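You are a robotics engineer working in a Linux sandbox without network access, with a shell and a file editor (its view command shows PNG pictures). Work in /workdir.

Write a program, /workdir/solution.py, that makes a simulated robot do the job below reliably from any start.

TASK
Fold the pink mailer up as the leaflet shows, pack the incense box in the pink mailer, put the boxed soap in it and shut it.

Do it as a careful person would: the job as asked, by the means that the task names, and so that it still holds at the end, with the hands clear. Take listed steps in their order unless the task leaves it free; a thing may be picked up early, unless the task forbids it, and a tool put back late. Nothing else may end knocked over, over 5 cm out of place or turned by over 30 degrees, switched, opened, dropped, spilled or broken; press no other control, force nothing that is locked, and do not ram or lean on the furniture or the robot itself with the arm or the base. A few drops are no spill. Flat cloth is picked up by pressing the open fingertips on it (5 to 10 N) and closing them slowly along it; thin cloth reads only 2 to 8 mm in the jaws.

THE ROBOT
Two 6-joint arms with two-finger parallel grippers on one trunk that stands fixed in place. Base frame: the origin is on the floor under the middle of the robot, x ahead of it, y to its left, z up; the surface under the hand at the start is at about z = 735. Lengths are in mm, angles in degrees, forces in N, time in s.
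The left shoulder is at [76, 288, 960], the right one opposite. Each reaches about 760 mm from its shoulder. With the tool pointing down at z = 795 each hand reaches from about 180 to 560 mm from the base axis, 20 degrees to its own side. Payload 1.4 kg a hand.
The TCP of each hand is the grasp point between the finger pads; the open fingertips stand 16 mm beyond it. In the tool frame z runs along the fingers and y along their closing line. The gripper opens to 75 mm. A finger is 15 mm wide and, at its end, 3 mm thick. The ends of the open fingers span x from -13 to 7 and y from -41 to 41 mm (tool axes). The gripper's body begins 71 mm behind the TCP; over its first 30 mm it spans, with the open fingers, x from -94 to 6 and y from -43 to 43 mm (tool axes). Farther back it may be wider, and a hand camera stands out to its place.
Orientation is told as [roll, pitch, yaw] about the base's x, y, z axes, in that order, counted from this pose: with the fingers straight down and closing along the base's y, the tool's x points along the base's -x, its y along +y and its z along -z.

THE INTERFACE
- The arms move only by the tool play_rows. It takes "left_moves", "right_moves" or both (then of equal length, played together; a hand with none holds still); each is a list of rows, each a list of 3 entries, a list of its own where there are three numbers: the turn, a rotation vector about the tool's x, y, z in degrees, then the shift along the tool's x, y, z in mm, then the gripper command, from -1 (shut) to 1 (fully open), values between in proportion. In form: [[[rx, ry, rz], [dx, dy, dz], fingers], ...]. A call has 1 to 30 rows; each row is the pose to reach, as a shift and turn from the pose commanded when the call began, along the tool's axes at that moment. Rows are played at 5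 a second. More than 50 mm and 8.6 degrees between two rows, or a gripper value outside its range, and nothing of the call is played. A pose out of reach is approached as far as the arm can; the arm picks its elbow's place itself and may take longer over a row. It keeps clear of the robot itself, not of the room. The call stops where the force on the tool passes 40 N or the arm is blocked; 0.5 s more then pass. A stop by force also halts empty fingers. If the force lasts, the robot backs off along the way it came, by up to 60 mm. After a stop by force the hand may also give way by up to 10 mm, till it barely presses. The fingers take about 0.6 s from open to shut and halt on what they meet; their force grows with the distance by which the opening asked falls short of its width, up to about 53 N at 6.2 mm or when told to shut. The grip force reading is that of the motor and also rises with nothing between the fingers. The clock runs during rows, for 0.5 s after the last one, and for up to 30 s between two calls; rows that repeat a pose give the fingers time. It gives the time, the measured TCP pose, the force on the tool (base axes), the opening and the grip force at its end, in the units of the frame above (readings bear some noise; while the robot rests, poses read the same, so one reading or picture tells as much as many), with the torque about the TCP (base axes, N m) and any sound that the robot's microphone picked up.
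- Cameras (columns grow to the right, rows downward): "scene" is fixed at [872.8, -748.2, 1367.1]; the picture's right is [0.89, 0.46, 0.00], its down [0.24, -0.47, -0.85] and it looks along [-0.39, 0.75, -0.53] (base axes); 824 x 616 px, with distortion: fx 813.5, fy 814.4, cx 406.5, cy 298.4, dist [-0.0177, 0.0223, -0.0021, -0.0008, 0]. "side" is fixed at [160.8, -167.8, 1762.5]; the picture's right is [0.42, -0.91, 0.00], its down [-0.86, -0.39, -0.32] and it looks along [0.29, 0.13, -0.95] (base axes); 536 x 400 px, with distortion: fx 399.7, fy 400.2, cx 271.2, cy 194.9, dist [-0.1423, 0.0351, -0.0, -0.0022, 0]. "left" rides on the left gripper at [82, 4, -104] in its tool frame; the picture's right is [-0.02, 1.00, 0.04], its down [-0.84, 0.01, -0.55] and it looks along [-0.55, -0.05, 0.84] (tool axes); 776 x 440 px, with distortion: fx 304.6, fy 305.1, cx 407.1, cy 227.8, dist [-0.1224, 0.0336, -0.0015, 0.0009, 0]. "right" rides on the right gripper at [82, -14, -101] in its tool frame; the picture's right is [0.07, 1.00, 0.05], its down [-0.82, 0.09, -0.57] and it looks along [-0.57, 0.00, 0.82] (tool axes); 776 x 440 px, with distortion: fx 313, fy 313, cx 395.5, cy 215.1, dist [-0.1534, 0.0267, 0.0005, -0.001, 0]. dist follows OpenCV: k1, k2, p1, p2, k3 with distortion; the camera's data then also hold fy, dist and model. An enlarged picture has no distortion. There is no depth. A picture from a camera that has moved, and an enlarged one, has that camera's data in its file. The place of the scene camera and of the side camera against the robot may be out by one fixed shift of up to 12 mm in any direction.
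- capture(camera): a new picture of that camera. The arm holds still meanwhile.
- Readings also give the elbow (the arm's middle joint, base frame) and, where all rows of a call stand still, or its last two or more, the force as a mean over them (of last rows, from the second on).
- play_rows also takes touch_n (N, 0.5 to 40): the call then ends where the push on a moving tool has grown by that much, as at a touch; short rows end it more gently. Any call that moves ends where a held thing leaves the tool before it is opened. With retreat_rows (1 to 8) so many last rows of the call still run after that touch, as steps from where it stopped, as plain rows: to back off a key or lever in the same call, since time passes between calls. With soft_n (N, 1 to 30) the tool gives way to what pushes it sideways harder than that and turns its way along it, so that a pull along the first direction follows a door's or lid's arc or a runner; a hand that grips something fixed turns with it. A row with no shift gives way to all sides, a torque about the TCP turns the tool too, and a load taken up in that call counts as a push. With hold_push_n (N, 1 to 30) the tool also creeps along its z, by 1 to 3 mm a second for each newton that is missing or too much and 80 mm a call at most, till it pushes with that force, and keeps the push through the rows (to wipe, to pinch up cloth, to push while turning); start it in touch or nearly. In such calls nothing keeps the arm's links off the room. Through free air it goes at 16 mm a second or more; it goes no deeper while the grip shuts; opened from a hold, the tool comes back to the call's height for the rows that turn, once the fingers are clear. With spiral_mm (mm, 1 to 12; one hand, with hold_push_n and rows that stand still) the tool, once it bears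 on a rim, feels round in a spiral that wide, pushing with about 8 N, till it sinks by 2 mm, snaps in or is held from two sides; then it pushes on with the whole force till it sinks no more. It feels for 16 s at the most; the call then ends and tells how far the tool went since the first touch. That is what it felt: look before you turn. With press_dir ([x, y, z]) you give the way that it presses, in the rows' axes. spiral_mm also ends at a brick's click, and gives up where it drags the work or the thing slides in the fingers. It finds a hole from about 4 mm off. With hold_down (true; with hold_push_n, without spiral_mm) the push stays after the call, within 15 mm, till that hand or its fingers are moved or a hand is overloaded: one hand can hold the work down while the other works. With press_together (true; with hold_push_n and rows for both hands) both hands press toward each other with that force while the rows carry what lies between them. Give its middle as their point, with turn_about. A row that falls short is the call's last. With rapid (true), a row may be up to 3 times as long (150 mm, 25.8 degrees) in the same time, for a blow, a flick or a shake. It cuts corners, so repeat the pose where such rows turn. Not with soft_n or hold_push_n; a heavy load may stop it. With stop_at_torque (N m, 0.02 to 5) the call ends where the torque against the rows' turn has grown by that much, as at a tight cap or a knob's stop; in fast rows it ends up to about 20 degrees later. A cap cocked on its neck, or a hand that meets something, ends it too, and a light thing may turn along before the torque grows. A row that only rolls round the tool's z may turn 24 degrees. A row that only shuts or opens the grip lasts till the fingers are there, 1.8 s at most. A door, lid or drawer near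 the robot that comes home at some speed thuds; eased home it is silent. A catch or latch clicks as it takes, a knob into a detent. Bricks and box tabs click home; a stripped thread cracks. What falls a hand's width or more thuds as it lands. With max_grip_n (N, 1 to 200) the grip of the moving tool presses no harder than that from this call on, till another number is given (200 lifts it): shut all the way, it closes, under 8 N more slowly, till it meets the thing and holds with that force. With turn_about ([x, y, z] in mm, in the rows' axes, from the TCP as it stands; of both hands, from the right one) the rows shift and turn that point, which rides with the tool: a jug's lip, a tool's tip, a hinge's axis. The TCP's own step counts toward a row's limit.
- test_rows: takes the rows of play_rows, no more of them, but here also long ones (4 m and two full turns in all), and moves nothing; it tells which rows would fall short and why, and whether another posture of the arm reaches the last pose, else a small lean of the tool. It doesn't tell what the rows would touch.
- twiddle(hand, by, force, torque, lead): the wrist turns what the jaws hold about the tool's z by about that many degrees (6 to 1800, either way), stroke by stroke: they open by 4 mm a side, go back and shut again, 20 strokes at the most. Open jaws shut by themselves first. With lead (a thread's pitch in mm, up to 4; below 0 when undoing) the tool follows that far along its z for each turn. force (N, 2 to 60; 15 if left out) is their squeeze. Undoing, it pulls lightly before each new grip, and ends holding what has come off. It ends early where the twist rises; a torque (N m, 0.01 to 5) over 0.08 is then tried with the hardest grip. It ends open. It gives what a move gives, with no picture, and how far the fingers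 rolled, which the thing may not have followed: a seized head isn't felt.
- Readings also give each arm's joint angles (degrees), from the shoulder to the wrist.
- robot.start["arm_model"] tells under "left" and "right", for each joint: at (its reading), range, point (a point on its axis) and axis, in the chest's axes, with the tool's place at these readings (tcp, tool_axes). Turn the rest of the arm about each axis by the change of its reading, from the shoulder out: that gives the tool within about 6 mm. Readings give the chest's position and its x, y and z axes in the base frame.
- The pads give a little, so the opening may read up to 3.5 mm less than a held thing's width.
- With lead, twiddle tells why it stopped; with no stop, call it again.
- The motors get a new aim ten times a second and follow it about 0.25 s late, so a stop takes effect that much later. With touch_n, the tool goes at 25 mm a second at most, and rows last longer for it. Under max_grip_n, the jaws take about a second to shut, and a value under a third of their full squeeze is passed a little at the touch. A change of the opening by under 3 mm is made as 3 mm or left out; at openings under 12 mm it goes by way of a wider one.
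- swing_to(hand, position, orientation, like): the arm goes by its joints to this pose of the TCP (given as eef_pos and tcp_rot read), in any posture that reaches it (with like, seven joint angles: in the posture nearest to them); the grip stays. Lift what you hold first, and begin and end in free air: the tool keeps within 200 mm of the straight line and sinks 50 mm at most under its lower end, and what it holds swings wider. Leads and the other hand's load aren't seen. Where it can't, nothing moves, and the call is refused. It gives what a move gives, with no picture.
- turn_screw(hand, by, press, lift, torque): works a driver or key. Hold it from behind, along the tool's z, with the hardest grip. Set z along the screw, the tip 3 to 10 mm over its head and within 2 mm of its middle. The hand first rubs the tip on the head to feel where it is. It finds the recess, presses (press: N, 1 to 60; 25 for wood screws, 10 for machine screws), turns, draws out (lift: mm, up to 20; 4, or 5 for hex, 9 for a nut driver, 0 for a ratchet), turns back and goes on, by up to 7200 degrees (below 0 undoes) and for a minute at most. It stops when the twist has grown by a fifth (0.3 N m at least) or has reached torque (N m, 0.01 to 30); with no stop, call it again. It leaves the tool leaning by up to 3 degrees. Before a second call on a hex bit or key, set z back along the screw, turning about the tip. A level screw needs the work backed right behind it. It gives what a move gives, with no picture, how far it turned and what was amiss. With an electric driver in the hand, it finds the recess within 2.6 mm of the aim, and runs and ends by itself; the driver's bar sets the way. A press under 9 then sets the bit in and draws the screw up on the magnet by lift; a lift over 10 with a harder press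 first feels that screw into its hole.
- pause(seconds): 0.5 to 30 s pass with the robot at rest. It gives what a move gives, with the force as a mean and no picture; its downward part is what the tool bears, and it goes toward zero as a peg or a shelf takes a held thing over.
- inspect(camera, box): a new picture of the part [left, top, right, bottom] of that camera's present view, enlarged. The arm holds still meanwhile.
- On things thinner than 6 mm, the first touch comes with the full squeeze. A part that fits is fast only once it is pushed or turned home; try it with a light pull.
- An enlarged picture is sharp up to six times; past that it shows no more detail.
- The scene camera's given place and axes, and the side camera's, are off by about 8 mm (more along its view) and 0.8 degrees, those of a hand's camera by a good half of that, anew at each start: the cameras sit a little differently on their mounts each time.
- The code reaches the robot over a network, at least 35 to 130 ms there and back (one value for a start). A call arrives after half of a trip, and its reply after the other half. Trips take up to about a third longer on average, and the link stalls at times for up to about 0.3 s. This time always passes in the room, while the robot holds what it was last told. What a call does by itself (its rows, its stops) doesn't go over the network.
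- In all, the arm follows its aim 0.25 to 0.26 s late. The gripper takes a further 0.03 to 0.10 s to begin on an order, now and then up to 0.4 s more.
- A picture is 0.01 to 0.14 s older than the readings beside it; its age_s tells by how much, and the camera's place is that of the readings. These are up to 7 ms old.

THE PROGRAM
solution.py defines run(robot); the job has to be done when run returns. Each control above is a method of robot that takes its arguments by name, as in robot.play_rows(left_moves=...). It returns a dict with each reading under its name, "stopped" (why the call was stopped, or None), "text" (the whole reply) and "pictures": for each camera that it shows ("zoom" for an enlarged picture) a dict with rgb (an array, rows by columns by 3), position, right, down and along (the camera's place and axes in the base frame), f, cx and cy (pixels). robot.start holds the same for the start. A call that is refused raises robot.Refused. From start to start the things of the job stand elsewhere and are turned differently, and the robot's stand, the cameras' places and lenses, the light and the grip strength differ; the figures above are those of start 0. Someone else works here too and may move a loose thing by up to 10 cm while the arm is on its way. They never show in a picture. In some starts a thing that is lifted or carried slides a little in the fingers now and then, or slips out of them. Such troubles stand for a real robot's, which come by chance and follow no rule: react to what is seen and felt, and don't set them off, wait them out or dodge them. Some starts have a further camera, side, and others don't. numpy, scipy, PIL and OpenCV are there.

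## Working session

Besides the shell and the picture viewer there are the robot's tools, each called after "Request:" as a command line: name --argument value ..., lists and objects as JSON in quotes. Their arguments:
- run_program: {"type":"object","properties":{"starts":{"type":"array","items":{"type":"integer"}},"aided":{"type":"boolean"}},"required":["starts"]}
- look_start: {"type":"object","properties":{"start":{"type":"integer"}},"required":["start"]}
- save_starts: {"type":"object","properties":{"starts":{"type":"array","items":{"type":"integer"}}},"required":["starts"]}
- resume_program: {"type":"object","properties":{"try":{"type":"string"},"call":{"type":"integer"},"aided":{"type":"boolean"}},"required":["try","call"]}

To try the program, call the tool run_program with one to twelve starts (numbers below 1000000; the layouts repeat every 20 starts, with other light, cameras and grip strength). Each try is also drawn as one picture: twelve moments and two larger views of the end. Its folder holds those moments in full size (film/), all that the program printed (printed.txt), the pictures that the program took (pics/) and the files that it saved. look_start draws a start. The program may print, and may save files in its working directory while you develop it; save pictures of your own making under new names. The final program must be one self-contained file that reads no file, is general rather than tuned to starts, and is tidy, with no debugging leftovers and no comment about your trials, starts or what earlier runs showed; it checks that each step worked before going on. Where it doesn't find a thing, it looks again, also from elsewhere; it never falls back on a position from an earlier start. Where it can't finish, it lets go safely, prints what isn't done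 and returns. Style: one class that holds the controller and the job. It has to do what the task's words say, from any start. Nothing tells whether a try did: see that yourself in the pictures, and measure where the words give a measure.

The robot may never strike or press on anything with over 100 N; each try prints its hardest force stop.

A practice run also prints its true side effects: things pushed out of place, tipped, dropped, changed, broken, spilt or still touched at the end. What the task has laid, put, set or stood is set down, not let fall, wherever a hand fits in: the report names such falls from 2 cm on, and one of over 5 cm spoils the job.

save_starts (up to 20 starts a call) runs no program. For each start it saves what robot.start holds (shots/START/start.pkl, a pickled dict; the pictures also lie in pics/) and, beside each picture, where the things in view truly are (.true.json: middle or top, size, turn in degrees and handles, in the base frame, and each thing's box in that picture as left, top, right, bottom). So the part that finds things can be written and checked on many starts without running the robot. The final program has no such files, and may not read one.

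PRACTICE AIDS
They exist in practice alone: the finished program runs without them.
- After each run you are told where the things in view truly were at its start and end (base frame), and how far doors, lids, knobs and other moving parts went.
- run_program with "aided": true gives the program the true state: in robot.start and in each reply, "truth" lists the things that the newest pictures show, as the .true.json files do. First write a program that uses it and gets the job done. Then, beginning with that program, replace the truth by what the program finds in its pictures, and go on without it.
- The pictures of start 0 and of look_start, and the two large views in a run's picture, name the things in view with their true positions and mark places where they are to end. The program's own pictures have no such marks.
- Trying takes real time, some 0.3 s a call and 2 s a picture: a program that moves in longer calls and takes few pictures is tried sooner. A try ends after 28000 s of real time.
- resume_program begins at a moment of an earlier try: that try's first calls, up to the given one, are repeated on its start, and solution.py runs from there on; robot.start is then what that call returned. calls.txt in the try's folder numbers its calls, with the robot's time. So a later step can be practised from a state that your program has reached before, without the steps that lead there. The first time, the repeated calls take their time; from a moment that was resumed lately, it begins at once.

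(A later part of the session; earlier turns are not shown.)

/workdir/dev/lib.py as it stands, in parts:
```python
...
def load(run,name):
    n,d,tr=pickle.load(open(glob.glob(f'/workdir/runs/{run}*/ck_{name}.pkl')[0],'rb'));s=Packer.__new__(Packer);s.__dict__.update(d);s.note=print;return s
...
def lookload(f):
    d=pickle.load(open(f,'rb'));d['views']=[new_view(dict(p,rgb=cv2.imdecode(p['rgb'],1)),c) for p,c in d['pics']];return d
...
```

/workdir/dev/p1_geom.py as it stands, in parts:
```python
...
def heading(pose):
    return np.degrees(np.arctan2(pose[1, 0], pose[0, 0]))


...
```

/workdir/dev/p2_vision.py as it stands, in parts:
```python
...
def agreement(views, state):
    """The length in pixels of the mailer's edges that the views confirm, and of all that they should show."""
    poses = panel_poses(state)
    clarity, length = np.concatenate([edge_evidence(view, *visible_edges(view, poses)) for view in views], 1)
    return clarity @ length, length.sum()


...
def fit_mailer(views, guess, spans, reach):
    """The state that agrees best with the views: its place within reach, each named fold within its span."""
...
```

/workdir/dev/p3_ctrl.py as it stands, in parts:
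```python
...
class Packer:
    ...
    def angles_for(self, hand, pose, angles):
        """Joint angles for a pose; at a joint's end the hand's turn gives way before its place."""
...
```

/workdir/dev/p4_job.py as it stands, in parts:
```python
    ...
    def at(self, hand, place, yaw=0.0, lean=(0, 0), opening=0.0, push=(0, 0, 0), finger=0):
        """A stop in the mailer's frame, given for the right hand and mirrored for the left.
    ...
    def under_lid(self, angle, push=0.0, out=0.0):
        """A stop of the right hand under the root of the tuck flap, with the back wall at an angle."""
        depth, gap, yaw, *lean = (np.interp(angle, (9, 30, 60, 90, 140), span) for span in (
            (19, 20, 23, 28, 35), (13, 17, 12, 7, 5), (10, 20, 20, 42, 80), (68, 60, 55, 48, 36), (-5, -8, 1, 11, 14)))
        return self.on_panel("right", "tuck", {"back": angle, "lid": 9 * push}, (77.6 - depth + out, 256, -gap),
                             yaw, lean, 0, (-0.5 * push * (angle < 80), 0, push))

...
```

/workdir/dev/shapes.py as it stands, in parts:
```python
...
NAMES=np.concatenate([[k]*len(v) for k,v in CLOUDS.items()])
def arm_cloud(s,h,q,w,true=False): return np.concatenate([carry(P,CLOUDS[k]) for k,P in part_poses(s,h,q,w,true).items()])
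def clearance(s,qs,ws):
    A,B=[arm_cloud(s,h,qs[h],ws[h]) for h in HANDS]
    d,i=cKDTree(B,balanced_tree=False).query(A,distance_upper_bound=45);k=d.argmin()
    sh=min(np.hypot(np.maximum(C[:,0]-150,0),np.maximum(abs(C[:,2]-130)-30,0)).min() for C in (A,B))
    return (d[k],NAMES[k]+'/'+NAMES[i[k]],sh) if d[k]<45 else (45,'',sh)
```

```bash
cd /workdir && export OMP_NUM_THREADS=1 OPENBLAS_NUM_THREADS=1; cat > /tmp/l3.py <<'EOF'
exec(open('/workdir/dev/lib.py').read())
for f in sorted(glob.glob('/workdir/runs/06[56]*/look*.pkl')):
    d=pickle.load(open(f,'rb'))
    if d['true'].get('tuck',0)>20:
        d=lookload(f);g=dict(d['state'],lid=90,tuck=90);r=fit_mailer(d['views'],g,{'lid':(-4,94)},12);c,e=agreement(d['views'],r);o='%s true %.0f/%.0f got %.0f q%.2f'%(f[14:-4],d['true']['lid'],d['true']['tuck'],r['lid'],c/e)
        if c/e<.27: r=fit_mailer(d['views'],g,{'lid':(-4,94)},120);c,e=agreement(d['views'],r);o+=' wide %.0f q%.2f'%(r['lid'],c/e)
        print(o)
EOF
python3 /tmp/l3.py; sed -n '/== mark crease/,/== mark back/p' runs/066_start32/log.txt | cut -c1-220;  sed -n '/== mark cal/,/== mark aside1/p' runs/066_start23/log.txt | cut -c1-220
```

```text
065_start14/look073 true 1/47 got 2 q0.53
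065_start14/look077 true 77/100 got 90 q0.51
065_start14/look078 true 91/88 got 93 q0.63
065_start22/look066 true 1/46 got 3 q0.55
065_start22/look070 true 8/51 got 73 q0.10 wide 9 q0.39
065_start22/look071 true 8/51 got 73 q0.10 wide 9 q0.39
065_start22/look072 true 7/51 got 46 q0.14 wide 10 q0.55
065_start22/look073 true 7/51 got 46 q0.14 wide 10 q0.55
066_start20/look077 true 1/47 got 1 q0.44
066_start20/look078 true 47/77 got 49 q0.57
066_start20/look082 true 91/88 got 95 q0.56
066_start23/look077 true 1/48 got 2 q0.48
066_start23/look078 true 49/76 got 52 q0.46
066_start23/look082 true 91/88 got 92 q0.56
066_start24/look071 true -0/50 got -1 q0.48
066_start24/look072 true 46/80 got 50 q0.45
066_start24/look076 true 91/88 got 91 q0.56
066_start35/look074 true 1/46 got 2 q0.53
066_start35/look075 true 46/76 got 50 q0.50
066_start35/look079 true 91/88 got 93 q0.67
== mark crease call 238 t 290.2
pinched [367, 1, 735] y-89 t0 F:90 | L -31.3,-56.9,9.3 e -1.3,1.9,0.3 F -0,1,1 w2.5 g29 | R 232.7,-40.2,121.3 e -5.6,-1.9,-3.7 F 0,-1,-0 w0.0 g42
tipped [361, -4, 794] y-94 t15 F:60 | L -35.4,-61.1,68.6 e -5.4,-2.1,-2.4 F 2,2,-2 w2.2 g28 | R 149.3,259.6,24.2 e 0.7,3.7,6.3 F 0,2,1 w0.0 g42
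under [362, -3, 797] y-94 t14 F:63 Lw:1 | R 58.7,256.7,17.7 e 0.1,0.9,-0.3 F 0,-0,0 w0.0 g42
resting [367, 1, 740] y-88 t5 F:80 lid:1 | L -35.5,-70.7,83.8 e -5.5,2.0,1.8 F -1,-0,-0 w45.7 g0 | R 58.6,257.7,19.6 e 0.0,1.8,1.6 F -0,1,-0 w0.0 g42
held [368, 0, 735] y-88 t0 B:7 lid:5 | L -45.1,-3.2,1.6 e -5.1,-3.2,1.6 F -2,-0,24 w0.0 g40
a23 [368, 1, 735] y-88 t0 B:18 lid:11 | R 61.9,243.2,69.2 e 4.0,1.2,-8.3 F 1,0,-1 w0.0 g42
a37 [369, 1, 735] y-87 t0 B:33 | R 61.8,217.1,113.2 e 5.0,4.5,-13.3 F 1,1,-1 w0.0 g43
a51 [371, 3, 735] y-86 t0 B:49 | L -45.7,-0.7,2.7 e -5.7,-0.7,2.7 F -2,-1,21 w0.0 g40 | R 60.2,181.3,150.8 e 4.8,6.1,-10.7 F 2,1,-1 w0.0 g42
a65 [372, 3, 735] y-85 t0 B:60 | R 55.0,157.4,171.6 e 1.4,27.3,-14.1 F 3,1,0 w0.0 g42
  ! 275 play_rows {'stopped': 'stopped in row 6 (right hand): the arm was blocked (hand on something outside); the commanded pose is now the measure
FAILED folding the back wall :: stopped in row 6 (right hand): the arm was blocked (hand on something outside); the commanded pose is now the measured one [('fold_back', 1126), ('lift_back', 1121), ('raise_back', 1095), 
fail! [360, 5, 737] y-87 t2 F:80 B:61 lid:8 tuck:3 Lfe:-1 Lw:1 Rfe:-1? | L -43.2,8.4,9.0 e -1.2,0.3,0.4 F 0,-0,1 w0.0 g40 | R 17.8,148.1,194.1 e -0.7,6.2,3.9 F -0,3,2 w0.0 g43
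== mark fail1 call 279 t 349.5
look23 x 343(-3) y 6(+2) yaw -97(-0) back 0(-22) front 94(+14) lid 0(+1)
pinched [378, 3, 735] y-106 t0 B:22 lid:-1? | L -30.8,-56.5,9.6 e -0.8,2.3,0.6 F 0,1,-0 w0.0 g0 | R 246.8,-2.3,123.5 e -2.1,1.6,-1.5 F -0,-0,0 w0.0 g42
FAILED folding the back wall :: the front wall could not be pinched [('fold_back', 1126), ('lift_back', 1108), ('take_front', 998), ('require', 483)]
fail! F:80 B:22 tuck:3? Lfe:-1 Lw:1? Rfe:-1
== mark fail2 call 302 t 380.7
look26 x 374(-0) y -0(-1) yaw -106(-0) back 22(-0) front 79(-1) lid 0(+1)
pinched [382, 4, 736] y-107 t1 F:89 | R 28.2,-56.1,9.0 e -1.8,2.7,-0.0 F 1,-1,0 w2.5 g28
look27 x 359(-0) y 0(-0) yaw -91(+0) lid 2(+2)
pinched [366, 2, 737] y-90 t2 | L -28.3,-56.3,10.2 e 1.7,2.5,1.2 F -0,1,0 w2.5 g29 | R 239.6,-30.8,126.7 e -1.4,0.0,1.7 F 0,-1,0 w0.0 g41
tipped [358, -2, 788] y-96 t20 F:52 B:23 tuck:1 Lfe:-0 Lo:2 Lt:2 Li:2 | L -33.7,-59.7,69.4 e -3.7,-0.7,-1.6 F 1,1,-1 w2.2 g29 | R 148.0,256.2,15.3 e -0.6,0.3,-2.7 F -0,-1,-0 w0.0 g41
under | R 59.2,256.0,18.6 e 0.6,0.2,0.6 F 1,-1,-0 w0.0 g42
resting [368, 1, 747] y-91 t11 F:80 Lfe:-1 Lo:1 | L -30.3,-70.7,83.0 e -0.3,2.0,1.0 F 1,0,-1 w45.4 g0 | R 59.1,256.8,19.7 e 0.5,0.9,1.8 F -0,-1,1 w0.0 g42
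held [367, 1, 735] y-91 t0 | L -40.6,-2.3,2.7 e -0.6,-2.3,2.7 F 0,-0,19 w0.0 g42 | R 59.0,258.1,22.2 e 0.4,2.2,4.2 F 0,-1,1 w0.0 g42
a23 B:29 | R 58.0,241.3,73.0 e 0.0,-0.6,-4.6 F 1,3,-1 w0.0 g42
a37 B:44 lid:3 | R 59.4,208.7,117.7 e 2.6,-3.9,-8.9 F 2,-4,-1 w0.0 g41
a51 B:57 lid:6 | R 57.5,172.8,155.0 e 2.1,-2.3,-6.5 F 1,6,-1 w0.0 g41
a65 B:69 lid:8 | R 55.2,128.5,179.2 e 1.5,-1.5,-6.5 F -1,3,1 w0.0 g41
a80 B:82 | R 52.5,79.6,191.9 e 1.2,-0.7,-5.7 F -0,3,0 w0.0 g41
a53 [367, 1, 739] y-91 t2 B:39? lid:3 Lo:2 | L -153.5,-14.7,-0.1 e -3.5,0.3,-0.1 F -2,-2,26 w0.0 g42 | R 53.8,166.3,160.2 e -1.4,-3.8,-4.8 F 2,-1,-0 w0.0 g41
a74 lid:6 Lbe:-1 | R 52.1,96.7,190.3 e -0.1,-3.3,-4.2 F 0,6,0 w0.0 g41
a95 [367, 1, 735] y-91 t0 B:99 Lo:-0 | R 49.6,25.9,192.9 e 0.8,-0.1,-2.8 F -1,4,1 w0.0 g42
a116 | R 47.2,-43.1,170.3 e 1.3,-1.5,-0.5 F -1,1,0 w0.0 g42
a137 lid:11 | R 43.6,-91.8,122.5 e 0.6,3.9,-0.7 F -0,3,-0 w0.0 g41
look30 x 363(-0) y -2(-1) yaw -91(+0) back 76(+0) front 84(+4) lid 0(-1)
back! F:80? B:76? lid:1? tuck:1? Lfe:-1 Lbe:-1 Lt:1 Li:1 Rfe:-1 Rbe:-1 | L -161.8,-52.9,172.7 e 0.6,0.6,2.7 F 0,1,0 w0.0 g42 | R 159.8,-51.3,168.0 e 2.3,0.5,-2.0 F 1,1,0 w0.0 g41
== mark back call 393 t 523.3
== mark cal call 55 t 56.0
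item2 left incense box [ 0.8 -2.3 -0.6]
item3 left incense box [0.5 0.3 0.3]
  ! 65 play_rows {'stopped': 'stopped in row 1 (left hand): the force on the tool passed its limit at 52 N (the readings are from after the stop); 
FAILED moving the incense box aside :: stopped in row 1 (left hand): the force on the tool passed its limit at 52 N (the readings are from after the stop); the commanded pose is now the measured one [('set_aside', 933), 
fail! | L -294.7,-76.8,20.2 e 1.5,2.6,0.6 F -1,-0,-1 w75.0 g0
== mark fail1 call 69 t 69.3
look6 x 437(+0) y -46(+1) yaw -101(-1)
item7 left incense box None
item8 right incense box None
item9 scene incense box [ 2.  -0.  -0.4]
item10 left incense box [ 2.1 -0.4  0.8]
gripped | L -335.2,-44.7,6.3 e 1.2,-1.1,-0.7 F -0,1,0 w35.1 g10 | R 152.6,-70.8,172.0 e 1.7,-0.5,2.0 F 0,-0,0 w0.0 g39
aside | L -452.9,-134.9,6.3 e 0.9,-1.1,0.3 F -0,-0,2 w35.2 g11
aside1! | L -454.1,-133.0,107.5 e -0.3,0.8,-2.5 F 1,-1,-0 w75.0 g0
== mark aside1 call 101 t 107.6
```

```bash
cd /workdir && sed -n 56,70p runs/066_start23/calls.txt | cut -c1-150; python3 - <<'EOF'
import glob,cv2,numpy as np
fs=sorted(glob.glob('runs/066_start32/s0*fail*.png'))[:2]+sorted(glob.glob('runs/066_start23/s0*fail*.png'))[:1]
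print(fs,sorted(glob.glob('runs/066_start32/film/*')))
fs+=sorted(glob.glob('runs/066_start32/film/*'))[3:6]
ims=[cv2.resize(cv2.imread(f),(600,450)) for f in fs]
cv2.imwrite('/tmp/a.jpg',np.vstack([np.hstack(ims[:3]),np.hstack(ims[3:6])]))
EOF
```

```text
56 57.7 s capture
57 58.7 s play_rows
58 61.9 s play_rows
59 62.7 s play_rows
60 63.7 s play_rows
61 64.6 s play_rows
62 64.7 s capture
63 66.0 s play_rows
64 66.7 s play_rows
65 67.7 s play_rows
66 68.5 s swing_to
67 69.3 s swing_to
68 69.3 s inspect
69 69.4 s inspect
70 72.2 s play_rows
['runs/066_start32/s021_fail!_scene.png', 'runs/066_start32/s022_fail!_side.png', 'runs/066_start23/s004_fail!_scene.png'] ['runs/066_start32/film/00_0s.png', 'runs/066_start32/film/01_35s.png', 'runs/066_start32/film/02_73s.png', 'runs/066_start32/film/03_123s.png', 'runs/066_start32/film/04_176s.png', 'runs/066_start32/film/05_244s.png', 'runs/066_start32/film/06_342s.png', 'runs/066_start32/film/07_472s.png', 'runs/066_start32/film/08_620s.png', 'runs/066_start32/film/09_766s.png', 'runs/066_start32/film/10_896s.png', 'runs/066_start32/film/11_1012s.png']
```

View /tmp/a.jpg

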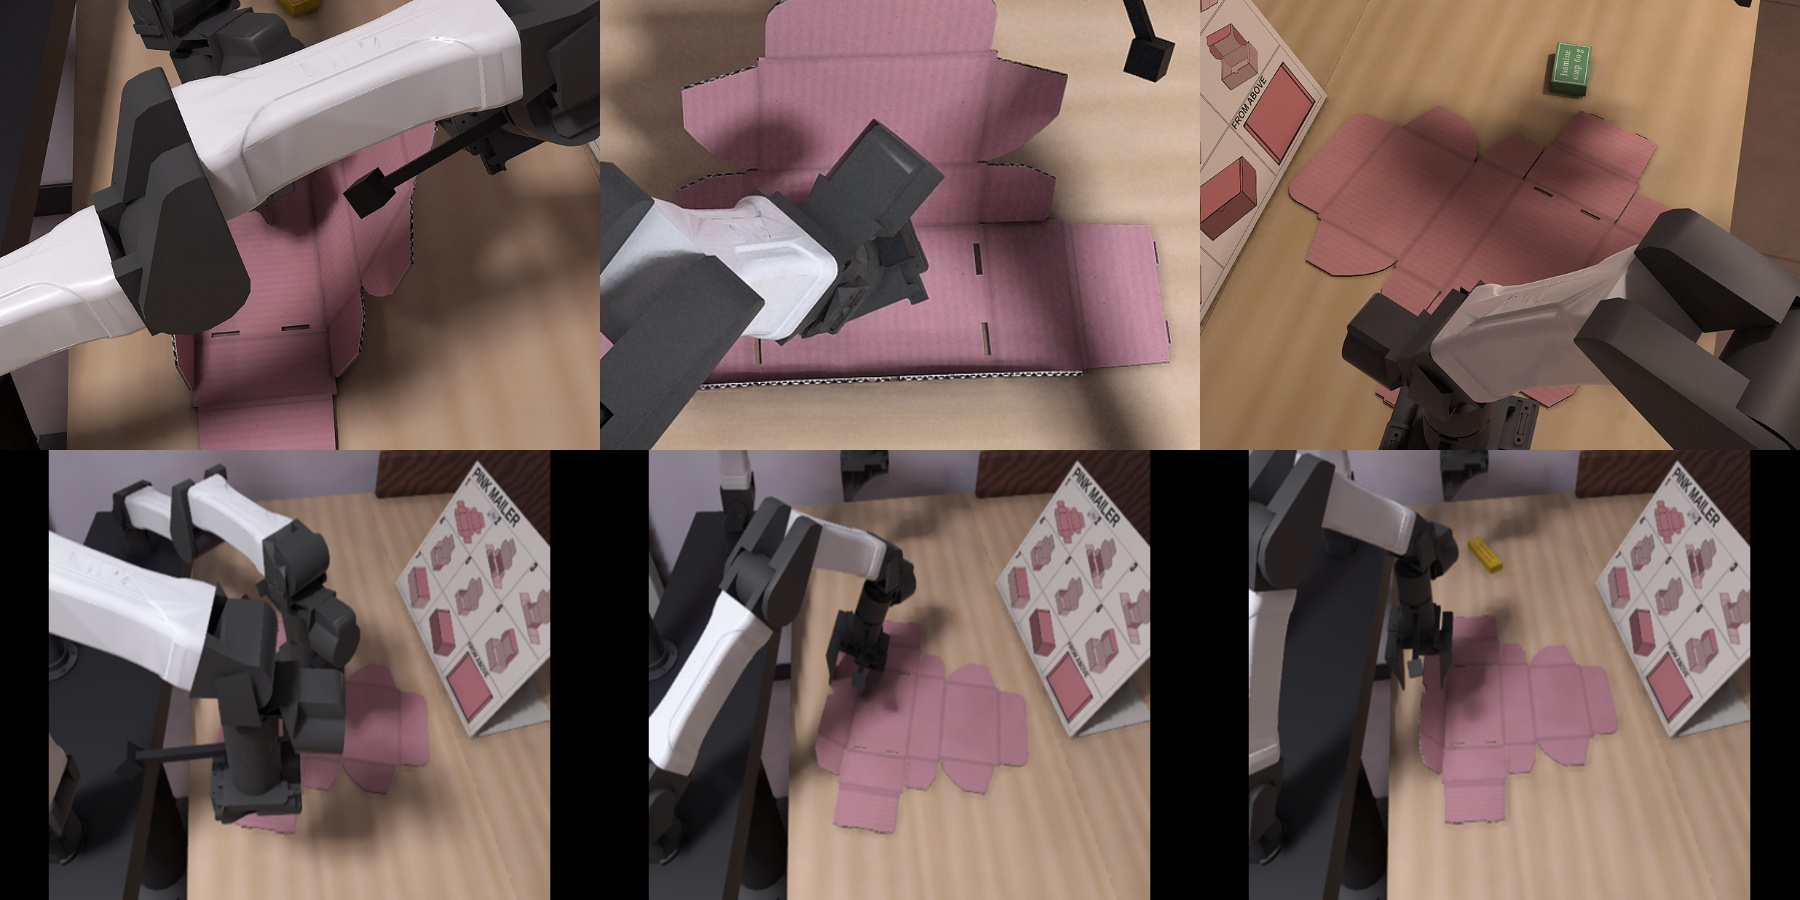

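```bash
cd /workdir && grep -h "^a51\|^a65\|^a80" runs/066*/log.txt | sed -E 's/\| L[^|]*\|/|/; s/ w0.*//' | cut -c1-120; cat > /tmp/t1.py <<'EOF'
exec(open('/workdir/dev/lib.py').read())
s=load('066_start32','fail1');print({k:v for k,v in s.reading.items() if k.startswith('right')},s.arms['right'].model.range.T)
s=load('066_start32','crease');q=s.arms['right'].angles;print(s.mailer[:3,3],heading(s.mailer))
ql=s.angles_for('left',s.at('left',(40,0,0),70,(18,-16)).pose,s.arms['left'].angles)[0]
for a in (9,23,37,51,58,65,72,80):
    p=s.under_lid(a,1.1);q=s.angles_for('right',p.pose,q)[0];A=arm_cloud(s,'right',q,0,True)
    d=cKDTree(A[NAMES=='fore']).query(A[NAMES=='cam'])[0].min();d2=cKDTree(A[NAMES=='wrist']).query(A[NAMES=='cam'])[0].min()
    print(a,q.round(),'cam-fore %.0f cam-wrist %.0f'%(d,d2),'maxx',A[A[:,0].argmax()].round(),clearance(s,dict(left=ql,right=q),dict(left=0,right=0)))
EOF
python3 /tmp/t1.py; cp runs/066_start32/film/06_342s.png /tmp/a.png
```

```text
a51 [367, 3, 728] y-87 t0 B:49 | R 62.5,176.9,148.8 e 7.1,1.8,-12.7 F 1,4,-0
a65 [368, 3, 728] y-87 t0 B:66 | R 61.1,131.2,174.5 e 7.4,1.1,-11.2 F 3,2,-0
a80 B:83 | R 52.7,79.2,192.5 e 1.5,-1.1,-5.0 F -1,3,2
a51 [358, 2, 732] y-88 t0 B:46 | R 63.2,171.3,143.7 e 7.7,-3.9,-17.8 F 1,4,-2
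a65 B:63 | R 60.8,128.5,174.0 e 7.2,-1.6,-11.7 F 0,-3,-2
a80 B:79 | R 53.9,77.4,192.8 e 2.7,-2.9,-4.7 F 1,4,0
a51 [366, -6, 727] y-89 t0 B:50 | R 62.4,171.4,145.8 e 6.9,-3.7,-15.7 F 2,3,-0
a65 [366, -6, 727] y-88 t0 B:67 | R 58.6,127.4,174.3 e 5.0,-2.7,-11.4 F 1,-0,0
a80 B:82 lid:9 | R 52.2,77.3,192.1 e 0.9,-3.0,-5.4 F -0,3,-0
a51 [368, -5, 727] y-88 t0 B:49 | R 61.1,179.5,156.8 e 5.7,4.3,-4.7 F 2,1,0
a65 [368, -4, 727] y-88 t0 B:65 | R 59.8,133.7,179.7 e 6.2,3.7,-6.0 F 2,4,-1
a80 B:82 lid:10 | R 53.8,79.7,194.1 e 2.5,-0.7,-3.4 F -0,1,0
a51 [368, 0, 743] y-87 t0 B:50 | R 61.4,173.3,148.2 e 6.0,-1.9,-13.3 F 1,-3,-3
a65 [369, 1, 743] y-87 t0 B:66 | R 60.0,132.4,174.3 e 6.4,2.4,-11.4 F 2,1,-1
a80 B:82 lid:9 | R 52.9,79.9,193.3 e 1.6,-0.4,-4.2 F 0,2,-1
a51 [371, 3, 735] y-86 t0 B:49 | R 60.2,181.3,150.8 e 4.8,6.1,-10.7 F 2,1,-1
a65 [372, 3, 735] y-85 t0 B:60 | R 55.0,157.4,171.6 e 1.4,27.3,-14.1 F 3,1,0
a51 B:57 lid:6 | R 57.5,172.8,155.0 e 2.1,-2.3,-6.5 F 1,6,-1
a65 B:69 lid:8 | R 55.2,128.5,179.2 e 1.5,-1.5,-6.5 F -1,3,1
a80 B:82 | R 52.5,79.6,191.9 e 1.2,-0.7,-5.7 F -0,3,0
a51 [371, 0, 745] y-86 t0 B:51 | R 61.5,174.6,152.9 e 6.0,-0.5,-8.7 F 1,3,-1
a65 B:67 | R 61.0,131.8,179.1 e 7.4,1.8,-6.7 F 2,5,1
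a80 B:82 | R 53.7,80.8,196.2 e 2.5,0.5,-1.3 F 0,3,-1
a51 [372, 6, 744] y-86 t0 B:51 | R 63.2,174.8,153.0 e 7.7,-0.4,-8.6 F 3,-2,-2
a65 B:66 | R 62.1,133.7,179.0 e 8.5,3.7,-6.7 F 2,2,-1
a80 B:82 lid:9 | R 53.9,80.6,196.4 e 2.7,0.3,-1.1 F 1,-2,-1
{'right_eef_pos': [511.7, -27.8, 943.3], 'right_tcp_rot': [50.8, -15.3, 16.5], 'right_force': [2.8, 0.2, 1.6], 'right_wrist_torque': [0.03, -0.01, 0.02], 'right_grip_width': 0.0, 'right_gripper_force': 42.9, 'right_joint angles': [16.9, 77.1, 0.0, 1.1, 85.9, 39.4, 0.6], 'right_elbow': [325.0, -219.1, 1019.1]} [[-148.  -88.    2.  -88.    2. -118.]
 [ 173.  118.  175.   88.  178.  118.]]
[360.2  -1.2   0. ] -89.2
9 [ 7. 94. 18. 32. 26. 34.] cam-fore 89 cam-wrist 36 maxx [ 720. -221.  153.] (45, '', np.float64(128.42167658430543))
23 [ 8. 78. 34. 37. 32. 24.] cam-fore 100 cam-wrist 41 maxx [ 710. -206.  210.] (45, '', np.float64(128.42167658430543))
37 [10. 66. 46. 41. 36. 18.] cam-fore 104 cam-wrist 44 maxx [ 689. -194.  257.] (45, '', np.float64(128.42167658430543))
51 [11. 59. 49. 51. 36. 13.] cam-fore 103 cam-wrist 45 maxx [ 668. -187.  284.] (45, '', np.float64(128.42167658430543))
58 [11. 55. 53. 54. 36. 11.] cam-fore 102 cam-wrist 45 maxx [ 654. -182.  293.] (45, '', np.float64(128.42167658430543))
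65 [12. 51. 57. 57. 37.  7.] cam-fore 103 cam-wrist 47 maxx [ 637. -190.  314.] (45, '', np.float64(128.42167658430543))
72 [14. 46. 62. 58. 38.  2.] cam-fore 105 cam-wrist 49 maxx [ 619. -180.  323.] (45, '', np.float64(128.42167658430543))
80 [15. 41. 68. 59. 39. -3.] cam-fore 107 cam-wrist 51 maxx [ 596. -169.  329.] (45, '', np.float64(128.42167658430543))
```

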